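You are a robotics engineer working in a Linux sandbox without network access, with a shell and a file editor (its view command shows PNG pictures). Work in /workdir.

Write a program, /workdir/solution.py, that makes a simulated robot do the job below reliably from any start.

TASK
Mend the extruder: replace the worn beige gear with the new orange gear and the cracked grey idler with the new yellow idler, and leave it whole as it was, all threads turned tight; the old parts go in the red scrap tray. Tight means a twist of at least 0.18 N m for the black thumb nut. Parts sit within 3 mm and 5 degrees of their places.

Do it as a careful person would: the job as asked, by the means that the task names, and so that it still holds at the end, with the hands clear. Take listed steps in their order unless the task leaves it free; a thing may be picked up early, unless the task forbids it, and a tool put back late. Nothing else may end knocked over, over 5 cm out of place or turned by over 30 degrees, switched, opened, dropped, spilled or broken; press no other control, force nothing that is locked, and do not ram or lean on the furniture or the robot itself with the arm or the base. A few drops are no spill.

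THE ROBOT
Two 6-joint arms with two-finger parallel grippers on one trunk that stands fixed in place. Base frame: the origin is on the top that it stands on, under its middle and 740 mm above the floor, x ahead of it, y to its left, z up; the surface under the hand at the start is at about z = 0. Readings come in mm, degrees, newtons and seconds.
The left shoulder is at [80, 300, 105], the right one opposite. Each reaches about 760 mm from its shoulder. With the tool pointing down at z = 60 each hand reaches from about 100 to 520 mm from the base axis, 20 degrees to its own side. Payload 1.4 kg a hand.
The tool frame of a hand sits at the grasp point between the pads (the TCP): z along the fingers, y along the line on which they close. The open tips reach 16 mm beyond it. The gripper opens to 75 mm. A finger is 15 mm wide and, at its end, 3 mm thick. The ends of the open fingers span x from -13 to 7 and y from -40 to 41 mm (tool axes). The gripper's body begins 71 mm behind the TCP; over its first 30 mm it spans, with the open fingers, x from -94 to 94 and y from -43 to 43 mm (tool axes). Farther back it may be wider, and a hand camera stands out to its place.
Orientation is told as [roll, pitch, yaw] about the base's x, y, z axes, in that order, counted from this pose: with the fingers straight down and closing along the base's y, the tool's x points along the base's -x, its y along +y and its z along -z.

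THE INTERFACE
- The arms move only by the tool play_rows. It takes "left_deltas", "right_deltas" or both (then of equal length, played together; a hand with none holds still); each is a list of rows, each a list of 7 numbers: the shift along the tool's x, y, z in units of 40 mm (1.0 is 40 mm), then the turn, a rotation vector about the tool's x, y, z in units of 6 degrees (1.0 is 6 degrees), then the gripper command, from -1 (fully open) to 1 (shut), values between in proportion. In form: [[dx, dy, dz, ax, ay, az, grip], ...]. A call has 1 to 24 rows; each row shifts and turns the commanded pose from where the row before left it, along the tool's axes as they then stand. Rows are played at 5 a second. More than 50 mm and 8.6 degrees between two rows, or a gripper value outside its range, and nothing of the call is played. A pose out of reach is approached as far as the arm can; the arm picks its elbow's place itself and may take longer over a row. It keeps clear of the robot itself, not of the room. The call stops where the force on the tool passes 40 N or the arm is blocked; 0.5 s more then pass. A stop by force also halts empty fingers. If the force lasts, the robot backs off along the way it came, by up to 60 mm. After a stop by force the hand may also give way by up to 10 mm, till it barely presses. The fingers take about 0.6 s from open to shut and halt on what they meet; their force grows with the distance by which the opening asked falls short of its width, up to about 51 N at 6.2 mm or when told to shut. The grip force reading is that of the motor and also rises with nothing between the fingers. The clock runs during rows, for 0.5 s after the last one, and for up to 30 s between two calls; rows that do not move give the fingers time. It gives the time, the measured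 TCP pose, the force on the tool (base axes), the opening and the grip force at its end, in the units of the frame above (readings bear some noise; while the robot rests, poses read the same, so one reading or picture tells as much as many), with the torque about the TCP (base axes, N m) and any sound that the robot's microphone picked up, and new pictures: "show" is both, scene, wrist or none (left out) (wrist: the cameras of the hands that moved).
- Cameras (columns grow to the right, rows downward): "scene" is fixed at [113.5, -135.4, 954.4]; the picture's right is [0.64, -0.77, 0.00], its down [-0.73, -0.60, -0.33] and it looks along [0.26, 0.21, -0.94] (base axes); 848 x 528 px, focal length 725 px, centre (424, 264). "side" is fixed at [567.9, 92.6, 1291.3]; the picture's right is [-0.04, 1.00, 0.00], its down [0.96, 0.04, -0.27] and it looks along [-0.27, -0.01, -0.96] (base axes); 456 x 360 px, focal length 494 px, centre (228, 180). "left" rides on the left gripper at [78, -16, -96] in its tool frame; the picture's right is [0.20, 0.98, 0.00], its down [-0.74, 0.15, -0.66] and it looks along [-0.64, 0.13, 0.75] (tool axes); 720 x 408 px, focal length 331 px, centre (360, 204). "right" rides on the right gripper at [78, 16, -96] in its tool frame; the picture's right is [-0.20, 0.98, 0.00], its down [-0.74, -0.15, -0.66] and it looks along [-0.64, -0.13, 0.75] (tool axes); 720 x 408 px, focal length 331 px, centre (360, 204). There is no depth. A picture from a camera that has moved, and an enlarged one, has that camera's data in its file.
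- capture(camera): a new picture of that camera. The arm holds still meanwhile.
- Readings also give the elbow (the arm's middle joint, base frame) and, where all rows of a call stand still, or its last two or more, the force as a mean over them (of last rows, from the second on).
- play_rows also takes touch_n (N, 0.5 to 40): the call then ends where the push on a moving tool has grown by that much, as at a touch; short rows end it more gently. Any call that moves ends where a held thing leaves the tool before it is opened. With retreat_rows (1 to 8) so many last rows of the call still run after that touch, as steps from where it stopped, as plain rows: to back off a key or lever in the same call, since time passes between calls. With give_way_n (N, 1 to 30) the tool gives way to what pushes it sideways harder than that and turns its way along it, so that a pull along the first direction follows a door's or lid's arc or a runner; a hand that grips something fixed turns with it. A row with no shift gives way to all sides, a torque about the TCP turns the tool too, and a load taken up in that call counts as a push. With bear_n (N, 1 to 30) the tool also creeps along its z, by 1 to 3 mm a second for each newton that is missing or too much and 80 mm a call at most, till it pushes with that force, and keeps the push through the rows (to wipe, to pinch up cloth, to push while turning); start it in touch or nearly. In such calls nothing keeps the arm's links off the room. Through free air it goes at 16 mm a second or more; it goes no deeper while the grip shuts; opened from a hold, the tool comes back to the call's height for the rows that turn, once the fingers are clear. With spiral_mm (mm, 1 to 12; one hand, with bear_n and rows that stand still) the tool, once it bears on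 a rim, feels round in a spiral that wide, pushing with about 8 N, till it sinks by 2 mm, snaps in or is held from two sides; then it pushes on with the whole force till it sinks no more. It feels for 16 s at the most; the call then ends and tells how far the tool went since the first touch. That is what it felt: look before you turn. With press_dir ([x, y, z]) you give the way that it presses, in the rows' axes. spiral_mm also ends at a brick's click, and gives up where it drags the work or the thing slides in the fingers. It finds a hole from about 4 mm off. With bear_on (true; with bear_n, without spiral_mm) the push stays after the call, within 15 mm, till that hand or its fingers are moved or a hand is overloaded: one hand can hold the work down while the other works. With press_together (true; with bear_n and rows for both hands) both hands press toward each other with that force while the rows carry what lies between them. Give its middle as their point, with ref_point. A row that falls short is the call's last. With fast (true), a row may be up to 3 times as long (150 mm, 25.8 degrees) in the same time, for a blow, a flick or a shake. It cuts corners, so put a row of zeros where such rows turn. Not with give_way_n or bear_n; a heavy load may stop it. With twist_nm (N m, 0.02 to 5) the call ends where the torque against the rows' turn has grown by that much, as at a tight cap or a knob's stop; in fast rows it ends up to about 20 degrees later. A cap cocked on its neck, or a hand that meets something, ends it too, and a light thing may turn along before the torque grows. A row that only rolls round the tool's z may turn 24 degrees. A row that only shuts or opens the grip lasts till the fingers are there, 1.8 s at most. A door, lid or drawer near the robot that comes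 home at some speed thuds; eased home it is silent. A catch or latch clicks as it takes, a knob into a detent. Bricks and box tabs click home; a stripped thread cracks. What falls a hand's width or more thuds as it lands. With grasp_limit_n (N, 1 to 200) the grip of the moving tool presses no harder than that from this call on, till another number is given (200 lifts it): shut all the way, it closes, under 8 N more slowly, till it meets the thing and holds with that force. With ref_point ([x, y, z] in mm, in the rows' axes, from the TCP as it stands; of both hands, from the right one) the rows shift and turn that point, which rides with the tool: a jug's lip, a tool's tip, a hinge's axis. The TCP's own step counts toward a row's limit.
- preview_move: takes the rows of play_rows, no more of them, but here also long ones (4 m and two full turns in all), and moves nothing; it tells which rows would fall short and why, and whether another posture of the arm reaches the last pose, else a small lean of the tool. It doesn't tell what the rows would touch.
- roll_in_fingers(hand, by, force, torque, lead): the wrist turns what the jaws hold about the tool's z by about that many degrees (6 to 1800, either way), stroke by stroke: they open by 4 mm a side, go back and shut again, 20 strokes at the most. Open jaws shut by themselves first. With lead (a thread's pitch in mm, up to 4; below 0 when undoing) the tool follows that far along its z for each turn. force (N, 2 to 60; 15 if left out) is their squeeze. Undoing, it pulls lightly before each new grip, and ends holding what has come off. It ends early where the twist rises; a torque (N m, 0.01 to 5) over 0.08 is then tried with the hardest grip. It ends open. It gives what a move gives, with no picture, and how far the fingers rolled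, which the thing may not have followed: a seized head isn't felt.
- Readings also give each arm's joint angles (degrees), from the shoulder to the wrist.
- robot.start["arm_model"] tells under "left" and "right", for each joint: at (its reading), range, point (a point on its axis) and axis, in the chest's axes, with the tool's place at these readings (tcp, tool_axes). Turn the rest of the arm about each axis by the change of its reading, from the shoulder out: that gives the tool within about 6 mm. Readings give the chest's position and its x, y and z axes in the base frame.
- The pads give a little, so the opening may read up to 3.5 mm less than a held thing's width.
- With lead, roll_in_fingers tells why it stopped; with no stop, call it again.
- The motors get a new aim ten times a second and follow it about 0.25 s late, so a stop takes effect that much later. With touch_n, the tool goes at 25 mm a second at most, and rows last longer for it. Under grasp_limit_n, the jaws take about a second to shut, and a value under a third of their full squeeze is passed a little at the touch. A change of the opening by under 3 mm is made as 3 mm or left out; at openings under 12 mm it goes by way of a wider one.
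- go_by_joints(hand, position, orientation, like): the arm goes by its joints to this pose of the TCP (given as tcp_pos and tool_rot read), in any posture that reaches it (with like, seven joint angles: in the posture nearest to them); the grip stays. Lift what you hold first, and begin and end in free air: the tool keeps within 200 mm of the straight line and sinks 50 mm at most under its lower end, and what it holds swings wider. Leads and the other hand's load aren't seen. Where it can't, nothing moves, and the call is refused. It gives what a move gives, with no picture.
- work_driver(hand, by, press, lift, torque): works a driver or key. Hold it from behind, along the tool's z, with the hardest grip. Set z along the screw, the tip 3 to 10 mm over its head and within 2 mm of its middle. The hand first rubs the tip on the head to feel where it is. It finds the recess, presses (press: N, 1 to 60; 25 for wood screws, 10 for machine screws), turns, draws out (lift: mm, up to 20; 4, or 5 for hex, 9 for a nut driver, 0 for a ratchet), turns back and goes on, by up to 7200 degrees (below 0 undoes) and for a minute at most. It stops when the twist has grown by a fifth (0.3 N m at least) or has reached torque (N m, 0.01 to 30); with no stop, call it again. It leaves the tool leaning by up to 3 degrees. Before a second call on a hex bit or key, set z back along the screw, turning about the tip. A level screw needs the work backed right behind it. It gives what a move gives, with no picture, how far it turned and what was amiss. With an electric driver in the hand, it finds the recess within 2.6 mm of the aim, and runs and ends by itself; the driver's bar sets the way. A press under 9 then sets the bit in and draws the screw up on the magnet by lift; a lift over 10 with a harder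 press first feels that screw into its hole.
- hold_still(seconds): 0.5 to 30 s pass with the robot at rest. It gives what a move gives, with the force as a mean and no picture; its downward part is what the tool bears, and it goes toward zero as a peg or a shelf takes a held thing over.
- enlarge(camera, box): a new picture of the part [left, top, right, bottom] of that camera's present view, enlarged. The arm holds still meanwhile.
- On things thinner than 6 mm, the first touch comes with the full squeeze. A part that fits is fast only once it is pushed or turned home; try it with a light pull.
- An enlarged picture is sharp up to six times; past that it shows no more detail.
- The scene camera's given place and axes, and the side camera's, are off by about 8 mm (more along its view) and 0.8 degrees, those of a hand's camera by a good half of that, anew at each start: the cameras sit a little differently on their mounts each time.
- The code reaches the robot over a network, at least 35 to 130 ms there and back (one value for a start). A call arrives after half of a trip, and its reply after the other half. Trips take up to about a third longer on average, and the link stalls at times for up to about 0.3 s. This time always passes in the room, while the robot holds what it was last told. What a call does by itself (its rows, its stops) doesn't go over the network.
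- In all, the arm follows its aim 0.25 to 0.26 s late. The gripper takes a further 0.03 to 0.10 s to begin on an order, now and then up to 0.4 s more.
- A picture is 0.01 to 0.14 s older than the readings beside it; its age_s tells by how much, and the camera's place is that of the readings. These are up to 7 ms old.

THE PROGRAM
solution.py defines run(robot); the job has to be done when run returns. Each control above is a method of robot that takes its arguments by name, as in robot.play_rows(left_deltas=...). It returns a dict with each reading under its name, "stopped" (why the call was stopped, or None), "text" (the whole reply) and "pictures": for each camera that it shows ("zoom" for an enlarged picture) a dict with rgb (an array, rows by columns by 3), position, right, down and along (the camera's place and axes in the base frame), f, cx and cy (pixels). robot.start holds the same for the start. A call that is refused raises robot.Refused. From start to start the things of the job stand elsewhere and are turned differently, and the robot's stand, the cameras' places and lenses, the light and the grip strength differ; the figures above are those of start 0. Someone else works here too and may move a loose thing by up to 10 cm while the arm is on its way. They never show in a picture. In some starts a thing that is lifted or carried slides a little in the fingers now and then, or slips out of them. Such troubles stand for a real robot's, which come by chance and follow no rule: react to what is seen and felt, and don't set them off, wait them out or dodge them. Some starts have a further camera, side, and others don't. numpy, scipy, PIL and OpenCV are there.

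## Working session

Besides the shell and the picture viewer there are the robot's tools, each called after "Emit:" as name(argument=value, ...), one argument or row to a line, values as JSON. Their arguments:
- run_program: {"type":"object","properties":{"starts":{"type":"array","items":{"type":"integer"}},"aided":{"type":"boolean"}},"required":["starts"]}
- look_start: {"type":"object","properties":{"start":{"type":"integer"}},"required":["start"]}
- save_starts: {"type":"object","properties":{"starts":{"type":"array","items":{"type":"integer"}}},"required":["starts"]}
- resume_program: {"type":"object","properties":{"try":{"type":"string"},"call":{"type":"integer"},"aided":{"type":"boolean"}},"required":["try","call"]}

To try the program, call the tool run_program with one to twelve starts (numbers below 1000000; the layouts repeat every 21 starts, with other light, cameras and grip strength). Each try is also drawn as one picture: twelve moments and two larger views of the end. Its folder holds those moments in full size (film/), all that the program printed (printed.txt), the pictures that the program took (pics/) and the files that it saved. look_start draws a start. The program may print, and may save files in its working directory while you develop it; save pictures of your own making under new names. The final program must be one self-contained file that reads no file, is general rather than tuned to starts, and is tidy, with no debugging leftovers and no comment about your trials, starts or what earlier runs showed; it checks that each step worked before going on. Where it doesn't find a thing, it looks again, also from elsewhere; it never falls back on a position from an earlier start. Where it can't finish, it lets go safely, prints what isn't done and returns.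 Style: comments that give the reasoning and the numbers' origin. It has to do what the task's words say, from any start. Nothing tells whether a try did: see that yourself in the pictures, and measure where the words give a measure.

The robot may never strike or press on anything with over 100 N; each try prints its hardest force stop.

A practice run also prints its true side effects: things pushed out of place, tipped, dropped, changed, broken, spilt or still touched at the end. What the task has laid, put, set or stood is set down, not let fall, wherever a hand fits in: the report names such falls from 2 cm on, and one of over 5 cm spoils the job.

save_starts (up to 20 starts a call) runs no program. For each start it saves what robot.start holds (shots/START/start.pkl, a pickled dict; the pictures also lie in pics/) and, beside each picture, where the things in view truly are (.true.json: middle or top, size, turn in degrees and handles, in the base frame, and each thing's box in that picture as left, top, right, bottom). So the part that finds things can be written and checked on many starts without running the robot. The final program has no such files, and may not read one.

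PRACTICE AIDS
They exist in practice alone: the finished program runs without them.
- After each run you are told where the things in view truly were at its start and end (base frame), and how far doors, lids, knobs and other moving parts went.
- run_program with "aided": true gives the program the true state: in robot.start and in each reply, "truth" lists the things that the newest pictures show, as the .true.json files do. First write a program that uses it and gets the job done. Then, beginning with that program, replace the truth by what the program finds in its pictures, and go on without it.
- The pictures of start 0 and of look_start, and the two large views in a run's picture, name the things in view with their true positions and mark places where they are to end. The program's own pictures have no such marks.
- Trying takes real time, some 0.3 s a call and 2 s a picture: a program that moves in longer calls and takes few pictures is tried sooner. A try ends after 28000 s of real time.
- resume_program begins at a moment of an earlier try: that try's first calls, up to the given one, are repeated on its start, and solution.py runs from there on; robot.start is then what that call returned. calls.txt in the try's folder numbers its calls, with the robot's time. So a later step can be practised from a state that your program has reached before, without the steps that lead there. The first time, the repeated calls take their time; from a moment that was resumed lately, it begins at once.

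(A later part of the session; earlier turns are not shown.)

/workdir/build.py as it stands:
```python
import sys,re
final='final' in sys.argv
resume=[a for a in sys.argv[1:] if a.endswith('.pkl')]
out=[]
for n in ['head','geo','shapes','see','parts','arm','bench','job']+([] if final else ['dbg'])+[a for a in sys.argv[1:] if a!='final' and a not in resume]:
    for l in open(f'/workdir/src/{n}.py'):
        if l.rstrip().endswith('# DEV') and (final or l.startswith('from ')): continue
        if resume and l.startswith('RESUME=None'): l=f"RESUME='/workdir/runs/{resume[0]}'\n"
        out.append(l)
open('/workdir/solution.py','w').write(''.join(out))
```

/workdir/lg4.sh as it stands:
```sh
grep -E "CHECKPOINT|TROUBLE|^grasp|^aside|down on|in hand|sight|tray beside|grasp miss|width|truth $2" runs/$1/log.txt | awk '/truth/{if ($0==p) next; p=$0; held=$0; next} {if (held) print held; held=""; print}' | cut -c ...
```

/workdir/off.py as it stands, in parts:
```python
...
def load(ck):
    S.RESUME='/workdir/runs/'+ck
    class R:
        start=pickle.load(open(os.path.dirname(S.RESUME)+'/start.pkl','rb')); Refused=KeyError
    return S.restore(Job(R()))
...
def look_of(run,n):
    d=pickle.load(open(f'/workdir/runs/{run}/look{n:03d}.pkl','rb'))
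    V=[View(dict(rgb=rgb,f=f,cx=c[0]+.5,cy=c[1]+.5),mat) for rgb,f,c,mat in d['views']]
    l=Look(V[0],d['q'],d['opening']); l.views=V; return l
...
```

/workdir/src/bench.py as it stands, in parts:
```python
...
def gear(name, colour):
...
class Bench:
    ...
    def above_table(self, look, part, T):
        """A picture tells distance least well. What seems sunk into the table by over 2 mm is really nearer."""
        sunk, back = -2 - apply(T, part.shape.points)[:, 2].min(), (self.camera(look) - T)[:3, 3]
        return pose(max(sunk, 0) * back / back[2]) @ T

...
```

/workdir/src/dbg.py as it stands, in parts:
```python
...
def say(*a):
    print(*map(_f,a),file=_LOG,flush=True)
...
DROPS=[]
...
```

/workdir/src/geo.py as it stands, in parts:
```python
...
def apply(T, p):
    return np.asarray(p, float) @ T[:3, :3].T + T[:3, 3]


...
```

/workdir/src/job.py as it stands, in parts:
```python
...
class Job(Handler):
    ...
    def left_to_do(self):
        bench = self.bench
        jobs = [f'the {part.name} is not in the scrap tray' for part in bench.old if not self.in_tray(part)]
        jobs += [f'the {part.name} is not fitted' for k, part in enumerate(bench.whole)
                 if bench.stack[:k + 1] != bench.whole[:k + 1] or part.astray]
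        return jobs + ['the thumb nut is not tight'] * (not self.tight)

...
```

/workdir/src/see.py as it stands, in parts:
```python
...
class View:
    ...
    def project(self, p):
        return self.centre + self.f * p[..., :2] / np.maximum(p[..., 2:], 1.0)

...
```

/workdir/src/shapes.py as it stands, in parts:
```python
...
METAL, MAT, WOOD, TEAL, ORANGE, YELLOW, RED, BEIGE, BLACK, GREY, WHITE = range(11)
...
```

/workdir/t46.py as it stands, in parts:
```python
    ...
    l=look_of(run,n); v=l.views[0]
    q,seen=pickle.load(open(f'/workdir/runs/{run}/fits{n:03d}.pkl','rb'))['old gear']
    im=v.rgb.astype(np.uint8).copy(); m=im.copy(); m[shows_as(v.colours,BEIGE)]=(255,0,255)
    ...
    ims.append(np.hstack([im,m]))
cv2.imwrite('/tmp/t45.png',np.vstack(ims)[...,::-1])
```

```bash
cd /workdir && sh lg4.sh 083_start129 black 80; grep -E "^left|scrapped" runs/083_start129/log.txt | cut -c1-90
```

```text
aside old gear 2.93 [425. 280.   0.] -0.20 tilt 0.00 tool 0.35 20542
down on old gear 0.80 [422.94 274.68 -12.66] [3.39 2.79]
grasp old gear 20 [ 0.   -8.86 28.04] lean 37.50 tool 37.50
  grasp miss 1.33 [-0.36  0.24 -1.33  0.29  0.09  0.07]
  width 18.80
  in hand old gear 0.76 [-10.2    0.09  29.21] [ -0.66 -37.07   0.61]
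aside old gear 59.39 [439.79 397.    25.97] -179.35 tilt 90.00 tool 52.93 201
CHECKPOINT call 276 t 446.10 stack [] held None real 71.26
down on old gear 0.73 [442.38 395.43  27.5 ] [ 0.53 89.47]
down on, closer 0.68 [442.78 394.66  29.25] 89.81
grasp old gear 8.60 [ 0.  29.   6.3] lean 90.00 tool 15.69
grasp old gear 8.60 [-0.  29.   6.3] lean 90.00 tool 10.76
  grasp miss 3.77 [-1.93  0.07  0.11 -0.27 -0.6  -0.19]
  width 9.50
  in hand old gear 0.73 [ 2.14  5.44 28.66] [-71.96  67.55  67.87]
CHECKPOINT call 321 t 502.30 stack [] held old gear real 122.79
down on scrap tray 0.88 [301.67 170.97   3.47] [179.66   0.47]
down on scrap tray 0.76 [301.2  170.37   2.59] [-179.57    1.27]
down on new gear 0.75 [172.14 465.55   3.43] [-0.51  1.23]
grasp new gear 53 [ 0.   -8.96 17.97] lean 37.50 tool 37.50
  grasp miss 6.29 [-0.75 -1.56 -6.29 -0.81  0.53 -0.37]
  width 39.80
TROUBLE the fingers did not close on the new gear 
down on new gear 0.79 [124.59 481.99   2.23] [15.68  1.64]
grasp new gear 20 [ 0.   0.  28.5] lean 0.00 tool 0.00
  grasp miss -0.06 [ 1.17 -0.22  0.06 -0.03 -0.05 -0.02]
  width 18.50
  in hand new gear 0.71 [-0.74  0.04 28.36] [0.22 0.21 0.35]
CHECKPOINT call 413 t 610.90 stack [] held new gear real 236.08
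  in hand new gear 0.64 [-0.8   0.02 28.37] [0.31 0.08 0.31]
CHECKPOINT call 432 t 639.50 stack ['new gear'] held None real 274.54
  scrapped 0.76 [ 38.29 -12.11  36.78]
left ['the old gear is not in the scrap tray', 'the new gear is not fitted', 'the new idle
left ['the old gear is not in the scrap tray', 'the new gear is not fitted', 'the new idle
left ['the old gear is not in the scrap tray', 'the new idler is not fitted', 'the cover i
```

```bash
cd /workdir
cat > src/exp.py <<'E'
_restore=restore
def restore(job):
    start=job.robot.start
    job=_restore(job)
    rng=np.random.default_rng(int(abs(start['left_tcp_pos'][0])*10+abs(start['left_tcp_pos'][2])*1000)+7)
    DROPS[:]=[('old gear',int(rng.integers(22,36)))]+[('new gear',24,int(rng.integers(-100,100))) if rng.random()<.6 else ('new gear',int(rng.integers(12,26)))]
    say('PLAN',DROPS)
    _step=job.step
    def step():
        b=job.bench
        if b.new_gear in b.stack and not b.new_gear.astray: print(job.left_to_do()[0]); raise SystemExit
        _step()
    job.step=step
    return job
E
python3 build.py exp
```

```text
(no output)
```

Emit:
run_program(
  starts=[41,44,47,50,53,56,59,61],
)

```text
start 41: the program ran to its end; ended at 680 s after 463 calls; force stops 0; side effects: none; picture: runs/084_start41/film.png
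truly, at the start (base frame, mm): orange gear middle [326.0, 324.0, 19.0], turned 16.0 degrees; yellow idler middle [135.0, 151.0, 6.0], turned -153.0 degrees; extruder cover middle [280.0, 120.0, 84.0], turned -90.0 degrees; black thumb nut middle [280.0, 130.0, 94.0], turned -90.0 degrees; worn beige gear middle [280.0, 130.0, 67.0], turned -90.0 degrees; cracked grey idler middle [280.0, 155.0, 73.0], turned -90.0 degrees; red scrap tray top [295.0, -28.0, 4.0], turned -90.0 degrees; fan bridge middle [425.0, -330.0, 23.0], turned -90.0 degrees; bridge rest middle [425.0, -330.0, 6.0], turned -90.0 degrees; spares board middle [292.0, 270.0, 11.0], turned -89.0 degrees; stepper driver middle [340.0, -178.0, 18.0], turned -90.0 degrees; controller leaflet middle [579.0, -330.0, 133.0], turned -90.0 degrees; stepper driver middle [290.0, -178.0, 18.0], turned -90.0 degrees; stepper driver middle [340.0, -126.0, 18.0], turned -90.0 degrees; driver holder middle [290.0, -152.0, 6.0], turned -90.0 degrees; extruder leaflet middle [568.0, 159.0, 133.0], turned -74.0 degrees
truly, at the end (base frame, mm): orange gear middle [280.0, 130.0, 67.0], turned -123.0 degrees; yellow idler middle [127.0, 193.0, 6.0], turned -122.0 degrees; extruder cover middle [143.0, 11.0, 4.0], turned -95.0 degrees; black thumb nut middle [389.0, 161.0, 7.0], turned -15.0 degrees; worn beige gear middle [248.0, -29.0, 19.0], turned -115.0 degrees; cracked grey idler middle [317.0, -26.0, 10.0], turned -88.0 degrees; red scrap tray top [295.0, -30.0, 4.0], turned -91.0 degrees; motor pinion middle [280.0, 95.0, 60.0], turned to 0.4 degrees (shut 0.0, open 360.0); fan bridge middle [425.0, -330.0, 23.0], turned -90.0 degrees; bridge rest middle [425.0, -330.0, 6.0], turned -90.0 degrees; stepper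 driver middle [340.0, -178.0, 18.0], turned -90.0 degrees; spares board middle [292.0, 270.0, 11.0], turned -89.0 degrees; controller leaflet middle [579.0, -330.0, 133.0], turned -90.0 degrees; red scrap tray middle [295.0, -30.0, 12.0], turned -91.0 degrees; stepper driver middle [290.0, -178.0, 18.0], turned -90.0 degrees; stepper driver middle [340.0, -126.0, 18.0], turned -90.0 degrees
truly, parts that move: motor pinion turns from 0 (shut) to 360 (open) degrees: 0 at the start, -2.5 to 0.4 on the way, 0.4 at the end
Trouble: a part slipped out of the fingers
Trouble: a part slipped out of the fingers
Trouble: a part slipped out of the fingers
the new idler is not fitted

start 44: the program ran to its end; ended at 613 s after 405 calls; force stops 0; side effects: none; picture: runs/084_start44/film.png
truly, at the start (base frame, mm): orange gear middle [385.0, 367.0, 12.0], turned 142.0 degrees; yellow idler middle [167.0, 200.0, 6.0], turned 19.0 degrees; extruder cover middle [280.0, 120.0, 84.0], turned -90.0 degrees; black thumb nut middle [280.0, 130.0, 94.0], turned -90.0 degrees; worn beige gear middle [280.0, 130.0, 67.0], turned -90.0 degrees; cracked grey idler middle [280.0, 155.0, 73.0], turned -90.0 degrees; red scrap tray top [295.0, -28.0, 4.0], turned -90.0 degrees; fan bridge middle [425.0, -330.0, 23.0], turned -90.0 degrees; bridge rest middle [425.0, -330.0, 6.0], turned -90.0 degrees; spares board middle [295.0, 280.0, 11.0], turned -90.0 degrees; stepper driver middle [340.0, -178.0, 18.0], turned -90.0 degrees; controller leaflet middle [579.0, -330.0, 133.0], turned -90.0 degrees; stepper driver middle [290.0, -178.0, 18.0], turned -90.0 degrees; stepper driver middle [340.0, -126.0, 18.0], turned -90.0 degrees; driver holder middle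 [290.0, -152.0, 6.0], turned -90.0 degrees; stepper driver middle [290.0, -126.0, 18.0], turned -90.0 degrees
truly, at the end (base frame, mm): orange gear middle [280.0, 130.0, 67.0], turned -90.0 degrees; yellow idler middle [167.0, 200.0, 6.0], turned 19.0 degrees; extruder cover middle [107.0, 92.0, 4.0], turned -90.0 degrees; black thumb nut middle [168.0, 61.0, 7.0], turned 155.0 degrees; worn beige gear middle [252.0, -23.0, 16.0], turned 159.0 degrees; cracked grey idler middle [322.0, -27.0, 10.0], turned -91.0 degrees; red scrap tray top [295.0, -28.0, 4.0], turned -90.0 degrees; motor pinion middle [280.0, 95.0, 60.0], turned to 0.0 degrees (shut 0.0, open 360.0); fan bridge middle [425.0, -330.0, 23.0], turned -90.0 degrees; bridge rest middle [425.0, -330.0, 6.0], turned -90.0 degrees; stepper driver middle [340.0, -178.0, 18.0], turned -90.0 degrees; spares board middle [295.0, 280.0, 11.0], turned -90.0 degrees; controller leaflet middle [579.0, -330.0, 133.0], turned -90.0 degrees; red scrap tray middle [295.0, -28.0, 12.0], turned -90.0 degrees; stepper driver middle [290.0, -178.0, 18.0], turned -90.0 degrees; stepper driver middle [340.0, -126.0, 18.0], turned -90.0 degrees
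truly, parts that move: motor pinion turns from 0 (shut) to 360 (open) degrees: 0 at the start, 0 to 0 on the way, 0 at the end
Trouble: a part slipped out of the fingers
Trouble: a part slipped out of the fingers
the new idler is not fitted

start 47: the program ran to its end; ended at 796 s after 539 calls; force stops 0; side effects: none; picture: runs/084_start47/film.png
truly, at the start (base frame, mm): orange gear middle [237.0, 359.0, 21.0], turned 38.0 degrees; yellow idler middle [199.0, 130.0, 6.0], turned 175.0 degrees; extruder cover middle [280.0, 120.0, 84.0], turned -90.0 degrees; black thumb nut middle [280.0, 130.0, 94.0], turned -90.0 degrees; worn beige gear middle [280.0, 130.0, 67.0], turned -90.0 degrees; cracked grey idler middle [280.0, 155.0, 73.0], turned -90.0 degrees; red scrap tray top [295.0, -28.0, 4.0], turned -90.0 degrees; fan bridge middle [425.0, -330.0, 23.0], turned -90.0 degrees; bridge rest middle [425.0, -330.0, 6.0], turned -90.0 degrees; spares board middle [304.0, 317.0, 11.0], turned -102.0 degrees; stepper driver middle [340.0, -178.0, 18.0], turned -90.0 degrees; controller leaflet middle [579.0, -330.0, 133.0], turned -90.0 degrees; stepper driver middle [290.0, -178.0, 18.0], turned -90.0 degrees; stepper driver middle [340.0, -126.0, 18.0], turned -90.0 degrees; driver holder middle [290.0, -152.0, 6.0], turned -90.0 degrees; stepper driver middle [290.0, -126.0, 18.0], turned -90.0 degrees
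truly, at the end (base frame, mm): orange gear middle [280.0, 130.0, 67.0], turned -81.0 degrees; yellow idler middle [199.0, 130.0, 6.0], turned 175.0 degrees; extruder cover middle [132.0, 30.0, 4.0], turned -90.0 degrees; black thumb nut middle [372.0, 191.0, 7.0], turned -7.0 degrees; worn beige gear middle [255.0, -28.0, 16.0], turned -5.0 degrees; cracked grey idler middle [320.0, -27.0, 10.0], turned -90.0 degrees; red scrap tray top [295.0, -28.0, 4.0], turned -90.0 degrees; motor pinion middle [280.0, 95.0, 60.0], turned to 1.9 degrees (shut 0.0, open 360.0); fan bridge middle [425.0, -330.0, 23.0], turned -90.0 degrees; bridge rest middle [425.0, -330.0, 6.0], turned -90.0 degrees; stepper driver middle [340.0, -178.0, 18.0], turned -90.0 degrees; controller leaflet middle [579.0, -330.0, 133.0], turned -90.0 degrees; red scrap tray middle [295.0, -28.0, 12.0], turned -90.0 degrees; stepper driver middle [290.0, -178.0, 18.0], turned -90.0 degrees; stepper driver middle [340.0, -126.0, 18.0], turned -90.0 degrees; spares board middle [305.0, 318.0, 11.0], turned -102.0 degrees
truly, parts that move: motor pinion turns from 0 (shut) to 360 (open) degrees: 0 at the start, 0 to 1.9 on the way, 1.9 at the end
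Trouble: a part slipped out of the fingers
Trouble: a part slipped out of the fingers
Trouble: a part slipped out of the fingers
Trouble: a part slipped out of the fingers
Trouble: the new gear is not where it was
Trouble: a part slipped out of the fingers
Trouble: the new gear is not where it was
the new idler is not fitted

start 50: the program ran to its end; ended at 555 s after 359 calls; force stops 0; side effects: none; picture: runs/084_start50/film.png
truly, at the start (base frame, mm): orange gear middle [252.0, 313.0, 17.0], turned 34.0 degrees; yellow idler middle [177.0, 200.0, 16.0], turned -65.0 degrees; extruder cover middle [230.0, 70.0, 84.0], turned -90.0 degrees; black thumb nut middle [230.0, 80.0, 94.0], turned -90.0 degrees; worn beige gear middle [230.0, 80.0, 67.0], turned -90.0 degrees; cracked grey idler middle [230.0, 105.0, 73.0], turned -90.0 degrees; red scrap tray top [245.0, -78.0, 4.0], turned -90.0 degrees; fan bridge middle [375.0, -380.0, 23.0], turned -90.0 degrees; bridge rest middle [375.0, -380.0, 6.0], turned -90.0 degrees; controller leaflet middle [529.0, -380.0, 133.0], turned -90.0 degrees; stepper driver middle [290.0, -228.0, 18.0], turned -90.0 degrees; stepper driver middle [290.0, -176.0, 18.0], turned -90.0 degrees; extruder leaflet middle [529.0, 145.0, 133.0], turned -86.0 degrees; stepper driver middle [240.0, -228.0, 18.0], turned -90.0 degrees; spares board middle [225.0, 236.0, 11.0], turned -78.0 degrees; driver holder middle [240.0, -202.0, 6.0], turned -90.0 degrees
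truly, at the end (base frame, mm): orange gear middle [230.0, 80.0, 67.0], turned 16.0 degrees; yellow idler middle [177.0, 199.0, 16.0], turned -65.0 degrees; extruder cover middle [114.0, 88.0, 4.0], turned -70.0 degrees; black thumb nut middle [341.0, 159.0, 7.0], turned -158.0 degrees; worn beige gear middle [204.0, -80.0, 16.0], turned -84.0 degrees; cracked grey idler middle [275.0, -80.0, 10.0], turned -90.0 degrees; red scrap tray top [245.0, -78.0, 4.0], turned -90.0 degrees; motor pinion middle [230.0, 45.0, 60.0], turned to 0.2 degrees (shut 0.0, open 360.0); fan bridge middle [375.0, -380.0, 23.0], turned -90.0 degrees; bridge rest middle [375.0, -380.0, 6.0], turned -90.0 degrees; controller leaflet middle [529.0, -380.0, 133.0], turned -90.0 degrees; stepper driver middle [290.0, -228.0, 18.0], turned -90.0 degrees; spares board middle [225.0, 236.0, 11.0], turned -78.0 degrees; red scrap tray middle [245.0, -78.0, 12.0], turned -90.0 degrees; stepper driver middle [290.0, -176.0, 18.0], turned -90.0 degrees; stepper driver middle [240.0, -228.0, 18.0], turned -90.0 degrees
truly, parts that move: motor pinion turns from 0 (shut) to 360 (open) degrees: 0 at the start, 0 to 0.2 on the way, 0.2 at the end
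Trouble: a part slipped out of the fingers
Trouble: a part slipped out of the fingers
the new idler is not fitted

start 53: the program ran to its end; ended at 800 s after 544 calls; force stops 0; side effects: ext gear old was dropped, not set down; picture: runs/084_start53/film.png
truly, at the start (base frame, mm): orange gear middle [184.0, 184.0, 12.0], turned 14.0 degrees; yellow idler middle [365.0, 323.0, 11.0], turned 44.0 degrees; extruder cover middle [280.0, 120.0, 84.0], turned -90.0 degrees; black thumb nut middle [280.0, 130.0, 94.0], turned -90.0 degrees; worn beige gear middle [280.0, 130.0, 67.0], turned -90.0 degrees; cracked grey idler middle [280.0, 155.0, 73.0], turned -90.0 degrees; red scrap tray top [295.0, -28.0, 4.0], turned -90.0 degrees; fan bridge middle [425.0, -330.0, 23.0], turned -90.0 degrees; bridge rest middle [425.0, -330.0, 6.0], turned -90.0 degrees; stepper driver middle [340.0, -178.0, 18.0], turned -90.0 degrees; controller leaflet middle [579.0, -330.0, 133.0], turned -90.0 degrees; spares board middle [256.0, 317.0, 11.0], turned -87.0 degrees; stepper driver middle [290.0, -178.0, 18.0], turned -90.0 degrees; stepper driver middle [340.0, -126.0, 18.0], turned -90.0 degrees; driver holder middle [290.0, -152.0, 6.0], turned -90.0 degrees; extruder leaflet middle [603.0, 218.0, 133.0], turned -87.0 degrees
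truly, at the end (base frame, mm): orange gear middle [280.0, 130.0, 67.0], turned 121.0 degrees; yellow idler middle [365.0, 322.0, 11.0], turned 44.0 degrees; extruder cover middle [405.0, 160.0, 4.0], turned -90.0 degrees; black thumb nut middle [164.0, 58.0, 7.0], turned -156.0 degrees; worn beige gear middle [56.0, 46.0, 12.0], turned -5.0 degrees; cracked grey idler middle [318.0, -21.0, 10.0], turned -90.0 degrees; red scrap tray top [295.0, -28.0, 4.0], turned -90.0 degrees; motor pinion middle [280.0, 95.0, 60.0], turned to 0.0 degrees (shut 0.0, open 360.0); fan bridge middle [425.0, -330.0, 23.0], turned -90.0 degrees; bridge rest middle [425.0, -330.0, 6.0], turned -90.0 degrees; stepper driver middle [340.0, -178.0, 18.0], turned -90.0 degrees; controller leaflet middle [579.0, -330.0, 133.0], turned -90.0 degrees; red scrap tray middle [295.0, -28.0, 12.0], turned -90.0 degrees; stepper driver middle [290.0, -178.0, 18.0], turned -90.0 degrees; stepper driver middle [340.0, -126.0, 18.0], turned -90.0 degrees; spares board middle [256.0, 316.0, 11.0], turned -87.0 degrees
truly, parts that move: motor pinion turns from 0 (shut) to 360 (open) degrees: 0 at the start, 0 to 0 on the way, 0 at the end
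Trouble: a part slipped out of the fingers
Trouble: the old gear is not where it was
Trouble: the old gear is not where it was
Trouble: the old gear is not where it was
Trouble: a part slipped out of the fingers
the old gear is not in the scrap tray

start 56: the program ran to its end; ended at 592 s after 390 calls; force stops 0; side effects: ext gear old was dropped, not set down; picture: runs/084_start56/film.png
truly, at the start (base frame, mm): orange gear middle [162.0, 228.0, 12.0], turned 31.0 degrees; yellow idler middle [330.0, 397.0, 6.0], turned -84.0 degrees; extruder cover middle [280.0, 120.0, 84.0], turned -90.0 degrees; black thumb nut middle [280.0, 130.0, 94.0], turned -90.0 degrees; worn beige gear middle [280.0, 130.0, 67.0], turned -90.0 degrees; cracked grey idler middle [280.0, 155.0, 73.0], turned -90.0 degrees; red scrap tray top [295.0, -28.0, 4.0], turned -90.0 degrees; fan bridge middle [425.0, -330.0, 23.0], turned -90.0 degrees; bridge rest middle [425.0, -330.0, 6.0], turned -90.0 degrees; spares board middle [295.0, 280.0, 11.0], turned -90.0 degrees; stepper driver middle [340.0, -178.0, 18.0], turned -90.0 degrees; controller leaflet middle [579.0, -330.0, 133.0], turned -90.0 degrees; stepper driver middle [290.0, -178.0, 18.0], turned -90.0 degrees; stepper driver middle [340.0, -126.0, 18.0], turned -90.0 degrees; driver holder middle [290.0, -152.0, 6.0], turned -90.0 degrees; extruder leaflet middle [578.0, 157.0, 133.0], turned -91.0 degrees
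truly, at the end (base frame, mm): orange gear middle [280.0, 130.0, 67.0], turned -90.0 degrees; yellow idler middle [330.0, 397.0, 6.0], turned -84.0 degrees; extruder cover middle [419.0, 158.0, 4.0], turned -70.0 degrees; black thumb nut middle [177.0, 73.0, 7.0], turned -158.0 degrees; worn beige gear middle [270.0, 36.0, 27.0], turned -72.0 degrees; cracked grey idler middle [318.0, -18.0, 10.0], turned -91.0 degrees; red scrap tray top [295.0, -29.0, 4.0], turned -90.0 degrees; motor pinion middle [280.0, 95.0, 60.0], turned to 0.0 degrees (shut 0.0, open 360.0); fan bridge middle [425.0, -330.0, 23.0], turned -90.0 degrees; bridge rest middle [425.0, -330.0, 6.0], turned -90.0 degrees; stepper driver middle [340.0, -178.0, 18.0], turned -90.0 degrees; spares board middle [295.0, 280.0, 11.0], turned -90.0 degrees; controller leaflet middle [579.0, -330.0, 133.0], turned -90.0 degrees; red scrap tray middle [295.0, -29.0, 12.0], turned -90.0 degrees; stepper driver middle [290.0, -178.0, 18.0], turned -90.0 degrees; stepper driver middle [340.0, -126.0, 18.0], turned -90.0 degrees
truly, parts that move: motor pinion turns from 0 (shut) to 360 (open) degrees: 0 at the start, 0 to 0 on the way, 0 at the end
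Trouble: a part slipped out of the fingers
Trouble: the old gear is not where it was
Trouble: the old gear is not where it was
Trouble: the old gear is not where it was
Trouble: a part slipped out of the fingers
the old gear is not in the scrap tray

start 59: the program ran to its end; ended at 617 s after 413 calls; force stops 0; side effects: none; picture: runs/084_start59/film.png
truly, at the start (base frame, mm): orange gear middle [287.0, 409.0, 19.0], turned 106.0 degrees; yellow idler middle [124.0, 496.0, 6.0], turned 10.0 degrees; extruder cover middle [280.0, 320.0, 84.0], turned -90.0 degrees; black thumb nut middle [280.0, 330.0, 94.0], turned -90.0 degrees; worn beige gear middle [280.0, 330.0, 67.0], turned -90.0 degrees; cracked grey idler middle [280.0, 355.0, 73.0], turned -90.0 degrees; red scrap tray top [295.0, 172.0, 4.0], turned -90.0 degrees; black terminal plug middle [354.0, -308.0, 18.0], turned -90.0 degrees; motor pinion middle [280.0, 295.0, 60.0], turned to 0.0 degrees (shut 0.0, open 360.0); green terminal plug middle [312.0, -282.0, 18.0], turned -90.0 degrees; orange terminal plug middle [312.0, -334.0, 18.0], turned -90.0 degrees; plug holder middle [290.0, -308.0, 8.0], turned -90.0 degrees; grey relay middle [268.0, -282.0, 23.0], turned -90.0 degrees; memory stick middle [268.0, -334.0, 28.0], turned -90.0 degrees; red scrap tray middle [295.0, 172.0, 12.0], turned -90.0 degrees; fan bridge middle [425.0, -130.0, 23.0], turned -90.0 degrees
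truly, at the end (base frame, mm): orange gear middle [280.0, 330.0, 67.0], turned -48.0 degrees; yellow idler middle [124.0, 496.0, 6.0], turned 10.0 degrees; extruder cover middle [433.0, 325.0, 4.0], turned -90.0 degrees; black thumb nut middle [151.0, 45.0, 7.0], turned 157.0 degrees; worn beige gear middle [254.0, 183.0, 16.0], turned -128.0 degrees; cracked grey idler middle [317.0, 181.0, 10.0], turned -90.0 degrees; red scrap tray top [295.0, 171.0, 4.0], turned -90.0 degrees; motor pinion middle [280.0, 295.0, 60.0], turned to 0.0 degrees (shut 0.0, open 360.0); black terminal plug middle [354.0, -308.0, 18.0], turned -90.0 degrees; plug holder middle [290.0, -308.0, 8.0], turned -90.0 degrees; grey relay middle [268.0, -282.0, 23.0], turned -90.0 degrees; memory stick middle [268.0, -334.0, 28.0], turned -90.0 degrees; red scrap tray middle [295.0, 171.0, 12.0], turned -90.0 degrees; spares board middle [337.0, 489.0, 11.0], turned -75.0 degrees; fan bridge middle [425.0, -130.0, 23.0], turned -90.0 degrees; red fuse middle [228.0, -282.0, 16.0], turned -90.0 degrees
truly, parts that move: motor pinion turns from 0 (shut) to 360 (open) degrees: 0 at the start, 0 to 0 on the way, 0 at the end
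Trouble: a part slipped out of the fingers
Trouble: the old gear is not where it was
Trouble: a part slipped out of the fingers
the new idler is not fitted

start 61: the program ran to its end; ended at 784 s after 614 calls; force stops 0; side effects: none; picture: runs/084_start61/film.png
truly, at the start (base frame, mm): orange gear middle [196.0, 359.0, 17.0], turned 68.0 degrees; yellow idler middle [295.0, 358.0, 11.0], turned 65.0 degrees; extruder cover middle [230.0, 120.0, 84.0], turned -90.0 degrees; black thumb nut middle [230.0, 130.0, 94.0], turned -90.0 degrees; worn beige gear middle [230.0, 130.0, 67.0], turned -90.0 degrees; cracked grey idler middle [230.0, 155.0, 73.0], turned -90.0 degrees; red scrap tray top [245.0, -28.0, 4.0], turned -90.0 degrees; fan bridge middle [375.0, -330.0, 23.0], turned -90.0 degrees; bridge rest middle [375.0, -330.0, 6.0], turned -90.0 degrees; controller leaflet middle [529.0, -330.0, 133.0], turned -90.0 degrees; extruder leaflet middle [529.0, 237.0, 133.0], turned -91.0 degrees; spares board middle [296.0, 297.0, 11.0], turned -90.0 degrees; stepper driver middle [290.0, -178.0, 18.0], turned -90.0 degrees; stepper driver middle [240.0, -178.0, 18.0], turned -90.0 degrees; stepper driver middle [290.0, -126.0, 18.0], turned -90.0 degrees; driver holder middle [240.0, -152.0, 6.0], turned -90.0 degrees
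truly, at the end (base frame, mm): orange gear middle [245.0, 344.0, 23.0], turned 30.0 degrees; yellow idler middle [298.0, 370.0, 6.0], turned 83.0 degrees; extruder cover middle [350.0, 162.0, 4.0], turned -89.0 degrees; black thumb nut middle [128.0, 91.0, 7.0], turned -159.0 degrees; worn beige gear middle [204.0, -29.0, 16.0], turned -142.0 degrees; cracked grey idler middle [270.0, -27.0, 10.0], turned -91.0 degrees; red scrap tray top [245.0, -28.0, 4.0], turned -90.0 degrees; fan bridge middle [375.0, -330.0, 23.0], turned -90.0 degrees; bridge rest middle [375.0, -330.0, 6.0], turned -90.0 degrees; controller leaflet middle [529.0, -330.0, 133.0], turned -90.0 degrees; stepper driver middle [290.0, -178.0, 18.0], turned -90.0 degrees; stepper driver middle [240.0, -178.0, 18.0], turned -90.0 degrees; stepper driver middle [290.0, -126.0, 18.0], turned -90.0 degrees; spares board middle [296.0, 297.0, 11.0], turned -90.0 degrees; driver holder middle [240.0, -152.0, 6.0], turned -90.0 degrees; stepper driver middle [240.0, -126.0, 18.0], turned -90.0 degrees
truly, parts that move: motor pinion turns from 0 (shut) to 360 (open) degrees: 0 at the start, -1.8 to 0 on the way, -1.8 at the end
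Trouble: a part slipped out of the fingers
Trouble: a part slipped out of the fingers
Trouble: the new gear is not where it was
Trouble: the new gear is not where it was
Trouble: the new gear is not where it was
Trouble: the new gear is not where it was
Trouble: the new gear is not where it was
Trouble: the new gear is not where it was
Trouble: the new gear is not where it was
Trouble: the new gear is not where it was
Trouble: the new gear is not where it was
Trouble: the new gear is not where it was
Trouble: the new gear is not where it was
Not done: the new gear is not fitted; the new idler is not fitted; the cover is not fitted; the thumb nut is not fitted; the thumb nut is not tight
```

```bash
cd /workdir && for s in 61; do awk '/DROPPED .*new gear/{p=1} p' runs/084_start$s/log.txt | grep -E "DROPPED|CHECKPOINT|TROUBLE|^grasp|^aside|down on|in hand|sight|^LOOK" | cut -c1-120 | head -36; done; for s in 53 56; do echo == $s; awk '/DROPPED .*old gear/{p=1} p' runs/084_start$s/log.txt | grep -E "DROPPED|CHECKPOINT|TROUBLE|^grasp|down on|sight" | cut -c1-120 | head -22; done
```

```text
DROPPED ('new gear', 19) tcp [223.43 340.98 157.42]
TROUBLE a part slipped out of the fingers 
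CHECKPOINT call 329 t 477.90 stack [] held new gear real 485.80
LOOK 36 t 486.40 tcp [233.48 341.26 135.87]
down on new gear 0.61 [251.58 350.16  30.74] [13.3  77.71]
LOOK 37 t 486.40 tcp [233.48 341.26 135.87]
down on, closer 0.49 [252.78 350.91  28.  ] 76.77
grasp new gear 20 [ 0.    8.67 27.8 ] lean 37.50 tool 40.54
LOOK 38 t 506.60 tcp [264.06 311.46  60.04]
TROUBLE the new gear is not where it was 
CHECKPOINT call 353 t 506.60 stack [] held None real 509.72
LOOK 39 t 519.40 tcp [254.82 341.07 131.3 ]
down on new gear 0.61 [252.18 350.04  29.34] [ 2.32 79.56]
LOOK 40 t 519.40 tcp [254.82 341.07 131.3 ]
down on, closer 0.47 [252.54 350.6   27.79] 79.39
grasp new gear 53 [  0.   -10.39  12.3 ] lean 60.00 tool 24.24
LOOK 41 t 535.00 tcp [250.62 328.7   63.94]
TROUBLE the new gear is not where it was 
CHECKPOINT call 382 t 535.00 stack [] held None real 534.24
LOOK 42 t 549.00 tcp [255.82 339.64 133.87]
down on new gear 0.69 [254.51 345.08  38.18] [113.47 150.07]
LOOK 43 t 549.00 tcp [255.82 339.64 133.87]
down on, closer 0.42 [255.44 344.32  36.29] 151.50
grasp new gear 53 [  0.   -11.09   1.71] lean 112.50 tool 41.38
LOOK 44 t 562.30 tcp [236.11 365.43  58.15]
TROUBLE the new gear is not where it was 
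CHECKPOINT call 409 t 562.30 stack [] held None real 554.98
LOOK 45 t 573.80 tcp [255.86 347.51 134.11]
down on new gear 0.66 [252.65 342.49  37.76] [-27.87 139.74]
LOOK 46 t 573.80 tcp [255.86 347.51 134.11]
down on, closer 0.42 [253.11 342.29  36.93] 140.31
grasp new gear 53 [ 0.   11.59  3.19] lean 105.00 tool 37.39
LOOK 47 t 591.40 tcp [242.68 366.88  61.76]
TROUBLE the new gear is not where it was 
CHECKPOINT call 435 t 591.40 stack [] held None real 577.10
LOOK 48 t 603.20 tcp [255.3  349.93 133.15]
== 53
DROPPED ('old gear', 28) tcp [246.53  31.4  179.17]
TROUBLE a part slipped out of the fingers 
CHECKPOINT call 227 t 366.60 stack [] held old gear real 365.01
down on old gear 0.00 [247.99  35.74  -3.88] [5.41 5.35]
down on old gear 0.18 [ 336.96 -126.92    1.28] [ 8.23 10.09]
sight old gear 0.53 [49.93 52.99 31.71] [122.35 150.32]
down on old gear 0.61 [42.4  51.26 33.38] [-140.52  174.74]
down on, closer 0.54 [42.65 49.28 29.32] 176.12
grasp old gear 53 [ 0.    7.31 -3.22] lean 142.50 tool 37.50
grasp old gear 53 [ 0.   -8.49 -2.19] lean 135.00 tool 45.00
TROUBLE the old gear is not where it was 
CHECKPOINT call 295 t 463.70 stack [] held None real 440.74
down on old gear 0.87 [43.84 41.29  6.51] [106.14 167.59]
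down on, closer 0.48 [43.89 41.71  7.77] 169.59
grasp old gear 53 [ 0.   -7.31 -3.22] lean 142.50 tool 43.44
TROUBLE the old gear is not where it was 
CHECKPOINT call 318 t 493.00 stack [] held None real 465.73
down on old gear 0.87 [43.35 41.64  6.56] [ 85.12 166.63]
down on, closer 0.47 [43.45 41.75  7.28] 171.06
grasp old gear 53 [ 0.   -7.31 -3.22] lean 142.50 tool 44.46
TROUBLE the old gear is not where it was 
CHECKPOINT call 341 t 520.00 stack [] held None real 490.73
== 56
DROPPED ('old gear', 31) tcp [286.46 -25.48 157.11]
TROUBLE a part slipped out of the fingers 
CHECKPOINT call 235 t 393.90 stack [] held old gear real 404.96
down on old gear 0.61 [261.81  39.23  13.84] [  0.6  131.09]
down on, closer 0.60 [262.18  31.72   9.04] 41.19
grasp old gear 20 [-0.   -8.86 28.04] lean 37.50 tool 4.35
TROUBLE the old gear is not where it was 
CHECKPOINT call 257 t 424.30 stack [] held None real 428.91
down on old gear 0.45 [259.31  20.26  20.51] [165.46  74.21]
down on, closer 0.67 [262.1   23.66  14.94] 48.55
grasp old gear 53 [-0.   -8.49 14.79] lean 45.00 tool 23.00
TROUBLE the old gear is not where it was 
CHECKPOINT call 279 t 448.00 stack [] held None real 449.25
down on old gear 0.41 [262.99  19.63  15.81] [-175.66   70.53]
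down on, closer 0.66 [262.35  23.63  14.53] 49.02
grasp old gear 53 [ 0.   -8.49 14.79] lean 45.00 tool 24.02
TROUBLE the old gear is not where it was 
CHECKPOINT call 304 t 476.00 stack [] held None real 473.81
down on new gear 0.68 [152.18 225.7    3.98] [-3.9   0.62]
grasp new gear 20 [ 0.   0.  28.5] lean 0.00 tool 0.00
DROPPED ('new gear', 16) tcp [154.83 225.25 156.87]
TROUBLE a part slipped out of the fingers 
```

```bash
cd /workdir && python3 build.py && grep -E "^LOOK|down on|^grasp|TROUBLE" runs/084_start53/log.txt | grep -B1 -E "down on.*(old gear|closer)|old gear is not" | grep LOOK | awk '{printf $2" "}'; echo; grep -E "^LOOK|down on|^grasp|TROUBLE" runs/084_start56/log.txt | grep -B1 -E "down on.*(old gear|closer)|old gear is not" | grep LOOK | awk '{printf $2" "}'; cat > t47.py <<'E'
from off import *
import sys
rows=[]
for spec in sys.argv[1:]:
    run,name,ns=spec.split(':'); ims=[]
    sh=gear('x',BEIGE).shape
    for n in map(int,ns.split(',')):
        l=look_of(run,n); v=l.views[-1]
        q,seen=pickle.load(open(f'/workdir/runs/{run}/fits{n:03d}.pkl','rb'))[name.replace('_',' ')]
        im=v.rgb.astype(np.uint8).copy()
        for u in v.project(apply(seen,sh.points)).astype(int): cv2.circle(im,tuple(u),1,(0,255,0))
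        cv2.putText(im,f'{run[-2:]} {n} q{q:.2f}',(5,25),0,.9,(255,255,0),2)
        ims.append(cv2.resize(im,(480,272)))
    rows.append(np.hstack(ims))
cv2.imwrite('/tmp/t45.png',np.vstack(rows)[...,::-1])
E
```

```text
24 25 32 33 35 36 37 38 39 40 41 47 52 58 
24 25 26 27 28 29 30 31 32 36 
```

```bash
cd /workdir && python3 t47.py 084_start61:new_gear:37,38,43,44 084_start53:old_gear:32,33,37,38 084_start56:old_gear:24,25,26,28
```

```text
(no output)
```

View /tmp/t45.png

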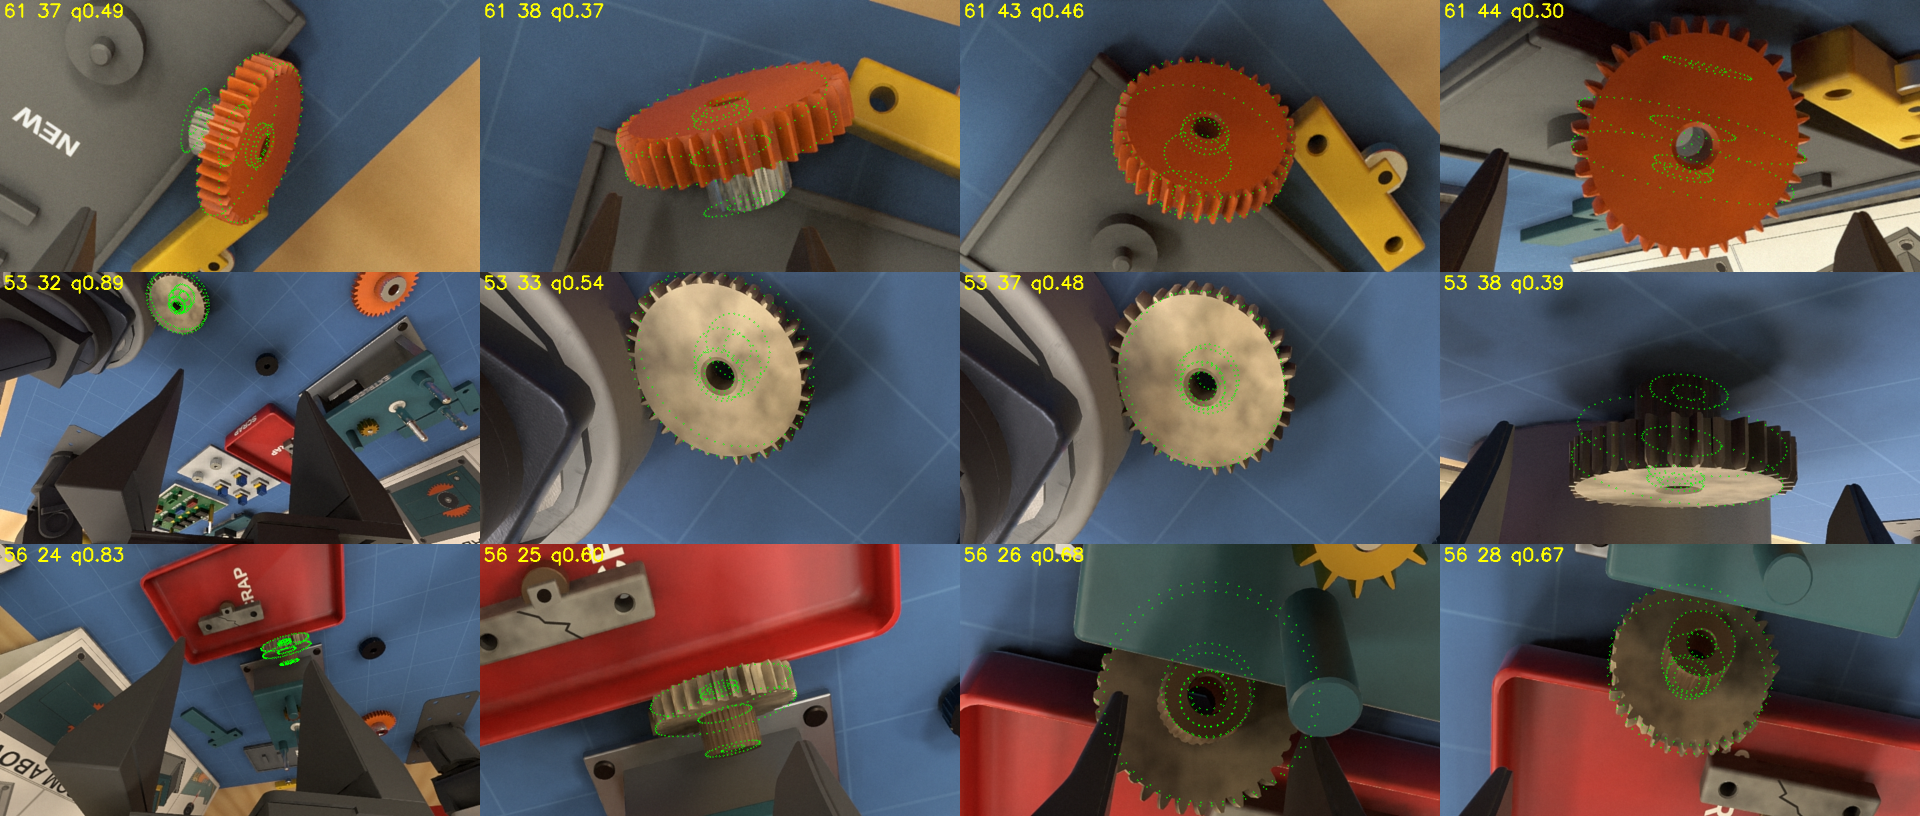

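```bash
cd /workdir && cat > t48.py <<'E'
from off import *
ims=[]
for run,n in (('078_start129',51),('084_start53',38),('084_start61',44),('084_start61',38)):
    v=look_of(run,n).views[-1]; ims.append(cv2.resize(np.clip(255*(v.rgb/255.)**.7,0,255).astype(np.uint8),(900,510),interpolation=cv2.INTER_CUBIC))
cv2.imwrite('/tmp/t45.png',np.vstack([np.hstack(ims[:2]),np.hstack(ims[2:])])[...,::-1])
E
python3 t48.py; sed -n '/^class Fit/,/^def colour_match/p' src/see.py; sed -n '/^def colour_match/,/^class Patches/p' src/see.py; sed -n '/^def shows_as/,/^def /p' src/see.py; cat src/geo.py | sed -n 8,81p
```

```text
class Fit:
    """The pose of a shape that best explains the edges in some views from one place of the camera.

    sights: [(view, shape, other things that may hide it)]; guess: its pose in the camera's axes;
    spread: the guess's standard deviations along and about the shape's axes, turning about pivot.
    Gives pose, quality (the share of its outline that the views bear out), the weighted number of
    outline samples in view, and information (the inverse covariance, by the views alone).
    Shadows and gloss cost a true fit up to 0.4 of its outline, and clutter lends a false one up to
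    a third; the bounds that are set on quality lie between the two.
    """

    def __init__(self, sights, guess, spread, pivot=None):
        self.guess, self.spread = guess, np.array(spread, float)
        self.pivot = sights[0][1].middle if pivot is None else pivot
        self.pose, self.quality, self.samples, self.information = guess, 0.0, 0.0, np.zeros((6, 6))
        view, shape, _ = sights[0]
        doubt = self.spread[:2].max() + np.radians(self.spread[3:].max()) * 15
        reach = int(np.clip(2.5 * doubt * view.f / max(apply(guess, shape.middle)[2], 50), 6, 45))
        if self.improve(sights[:1], reach, 32):
            for reach, tries in ((8, 8), (4, 1), (3, 1)):
                self.improve(sights, reach, tries)

    def measure(self, view, shape, others, reach):
        p, uv, normal, rim, owner, behind = visible_edges(view, shape, self.pose, others)
        if not len(p):
            return np.zeros((0, 6)), np.zeros((0, 4)), np.zeros((0, 4)), np.zeros(0)
        colour = shape.colour[owner]
        contrasts = rim & (behind != colour)
        offset, score = edge_candidates(view, uv, normal, colour, contrasts, reach)
        seen = apply(self.pose, p)
        pull = np.c_[normal, -(normal * seen[:, :2]).sum(1) / seen[:, 2]] * view.f / seen[:, 2:]
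        pull = pull @ self.pose[:3, :3]
        weight = shape.weight[owner] * np.where(contrasts, 1, np.where(rim, 0.5, 0.25))
        return np.c_[pull, np.radians(np.cross(p - self.pivot, pull))], offset, score, weight

    def improve(self, sights, reach, tries):
        """Anneals several starting poses toward the edges within reach, and keeps the best."""
        J, offset, score, weight = (np.concatenate(a) for a in zip(*(self.measure(*s, reach) for s in sights)))
        if len(J) < 12:
            return False
        prior, home = np.diag(self.spread ** -2), nudge_between(self.pose, self.guess, self.pivot)
        scatter = np.linalg.inv(prior + J.T @ J / len(J) * (4 / reach) ** 2)
        x = np.random.default_rng(0).multivariate_normal(np.zeros(6), 2 * scatter, tries)
        x[0] = 0
        squares = (J[:, :, None] * J[:, None]).reshape(-1, 36)
        for sigma in np.geomspace(reach / 3, max(0.8, reach / 16), 8):
            near = score * np.exp(-0.5 * ((offset - (x @ J.T)[..., None]) / sigma) ** 2)
            total = near.sum(2)
            # Neighbouring samples share their errors, so each counts as twice as noisy as it looks.
            w = weight * total / (total + 0.15) / (2 * sigma) ** 2
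            information = (w @ squares).reshape(-1, 6, 6)
            pulled = (w * (near * offset).sum(2) / (total + 1e-9)) @ J + prior @ home
            x = np.linalg.solve(information + prior, pulled[..., None])[..., 0]
        merit = 0.3 * np.log1p(total / 0.3) @ weight - 0.5 * (((x - home) / self.spread) ** 2).sum(1)
        best = merit.argmax()
        close = np.abs(offset - (J @ x[best])[:, None]) < 1.5
        self.pose, self.samples = nudged(self.pose, x[best], self.pivot), weight.sum()
        self.quality = (score * close).max(1) @ weight / self.samples
        self.information = information[best]
        return True


def colour_match(view, shape, T, colour, others):
def colour_match(view, shape, T, colour, others):
    """Share of the shape's visible area of this colour that has it in the view, and that area in px."""
    uv = view.project(apply(T, shape.points))
    low, high = np.maximum(uv.min(0), 0), np.minimum(uv.max(0), view.size - 1)
    if (high - low).min() < 4:
        return 0.0, 0.0
    grid = np.stack(np.meshgrid(*np.linspace(low, high, 28).T), -1).reshape(-1, 2)
    depth, expected = first_hit([(shape, T)], view.rays(grid), -0.5)
    grid = grid[(expected == colour) & (depth < first_hit(others, view.rays(grid), 0.5)[0])]
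    if len(grid) < 8:
        return 0.0, 0.0
    shown = view.colour_at(grid)
    shaded = min((shown == BLACK).mean(), 0.5) if colour == TEAL else 0   # teal shows as black in the shade
    return shows_as(shown, colour).mean() / (1 - shaded), len(grid) * np.prod(high - low) / 27 ** 2


def ring_contrast(view, T, radius):
    """The step in colour across three quarters of a circle within 0.8 mm of a pose's origin (in the camera).
    Grain, and the blur of other edges, show as much just outside the circle, so that is taken off."""
    log = np.log(cv2.GaussianBlur(view.rgb, (0, 0), 0.1 * view.f / T[2, 3]) + 10)
    centres = np.array([[(x, y, 0)] for x, y in product(np.linspace(-0.8, 0.8, 17), repeat=2)])
    ways = np.array([spin(angle)[:3, 0] for angle in range(0, 360, 8)])
    inner, outer, beyond = (cv2.remap(log, np.float32(view.project(apply(T, centres + (radius + out) * ways))),
                                      None, cv2.INTER_LINEAR) for out in (-0.25, 0.25, 0.75))
    steps = np.linalg.norm(inner - outer, axis=2) - 2 * np.linalg.norm(outer - beyond, axis=2)
    return np.percentile(steps, 25, axis=1).max()


class Patches:
def shows_as(classes, colour):
    """Plain colours fall in several classes, with the light and with what their gloss mirrors."""
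    plain = {BLACK: (BLACK, GREY), GREY: (BLACK, GREY, BEIGE, WOOD, WHITE), BEIGE: (GREY, BEIGE, WOOD, WHITE)}
    return np.isin(classes, plain.get(colour, colour))


class View:
    """A picture of the hand's camera. `mat` is the mat's colour as last seen, in case none shows."""

    def __init__(self, picture, mat):
        self.rgb = np.asarray(picture['rgb']).astype(np.float32)
        self.f, self.centre = float(picture['f']), np.array([picture['cx'], picture['cy']]) - 0.5
        self.size = np.array(self.rgb.shape[1::-1])
        smooth = cv2.GaussianBlur(self.rgb, (0, 0), 0.8)
        h, s, v = hue_saturation(smooth)
        blue = (h > 198) & (h < 235) & (s > 0.33) & (v > 50)
        self.mat = np.median(smooth[blue], axis=0) if blue.mean() > 0.06 else mat
        self.colours = colours_of(smooth * MAT_COLOUR / self.mat, min(1.5, 235 / self.mat[1]))

    def project(self, p):
        return self.centre + self.f * p[..., :2] / np.maximum(p[..., 2:], 1.0)

    def rays(self, uv):
        uv = np.asarray(uv, float)
        return np.concatenate([(uv - self.centre) / self.f, np.ones(uv.shape[:-1] + (1,))], axis=-1)

    def holds(self, uv, margin=0):
        return ((uv >= margin) & (uv <= self.size - 1 - margin)).all(axis=-1)

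    def colour_at(self, uv):
        u, v = np.moveaxis(np.clip(np.round(uv), 0, self.size - 1).astype(int), -1, 0)
        return self.colours[v, u]


def first_hit(scene, rays, grow=0.0):
from scipy.spatial.transform import Rotation

# ------------------------------------------------------------------------------------------------
# Poses: 4 x 4 matrices, in mm and degrees throughout
# ------------------------------------------------------------------------------------------------

X, Y, Z = np.eye(3)
DOWN = np.diag([-1.0, 1.0, -1.0])   # the tool's axes at roll = pitch = yaw = 0


def rotvec(v):
    return cv2.Rodrigues(np.radians(np.asarray(v, float)))[0]


def turn_of(T):
    return Rotation.from_matrix(T[:3, :3]).as_rotvec(degrees=True)


def pose(p=(0, 0, 0), R=np.eye(3)):
    T = np.eye(4)
    T[:3, :3], T[:3, 3] = R, p
    return T


def spin(yaw):
    return pose(R=rotvec(yaw * Z))


def inv(T):
    return pose(-T[:3, :3].T @ T[:3, 3], T[:3, :3].T)


def apply(T, p):
    return np.asarray(p, float) @ T[:3, :3].T + T[:3, 3]


def unit(v):
    return v / np.maximum(np.linalg.norm(v, axis=-1, keepdims=True), 1e-9)


def nudged(T, x, pivot=np.zeros(3)):
    """T shifted by x[:3] and turned by x[3:] about the pivot, all in T's own axes."""
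    return T @ pose(pivot + x[:3], rotvec(x[3:])) @ pose(-pivot)


def nudge_between(A, B, pivot=np.zeros(3)):
    D = inv(A) @ B
    return np.r_[apply(D, pivot) - pivot, turn_of(D)]


def raised(T, height):
    return pose(height * Z) @ T


def wrapped(angle):
    return (angle + 180) % 360 - 180


def tilt_of(T):
    return np.degrees(np.arccos(np.clip(T[2, 2], -1, 1)))


def yaw_of(T):
    return np.degrees(np.arctan2(T[1, 0] - T[0, 1], T[0, 0] + T[1, 1]))


def levelled(T):
    return pose(T[:3, 3]) @ spin(yaw_of(T))


def lying_flat(T, within):
    """Level, either way up, if it is within that many degrees of it."""
    over = pose(R=DOWN) if tilt_of(T) > 90 else pose()
    return levelled(T @ over) @ over if tilt_of(T @ over) < within else T
```

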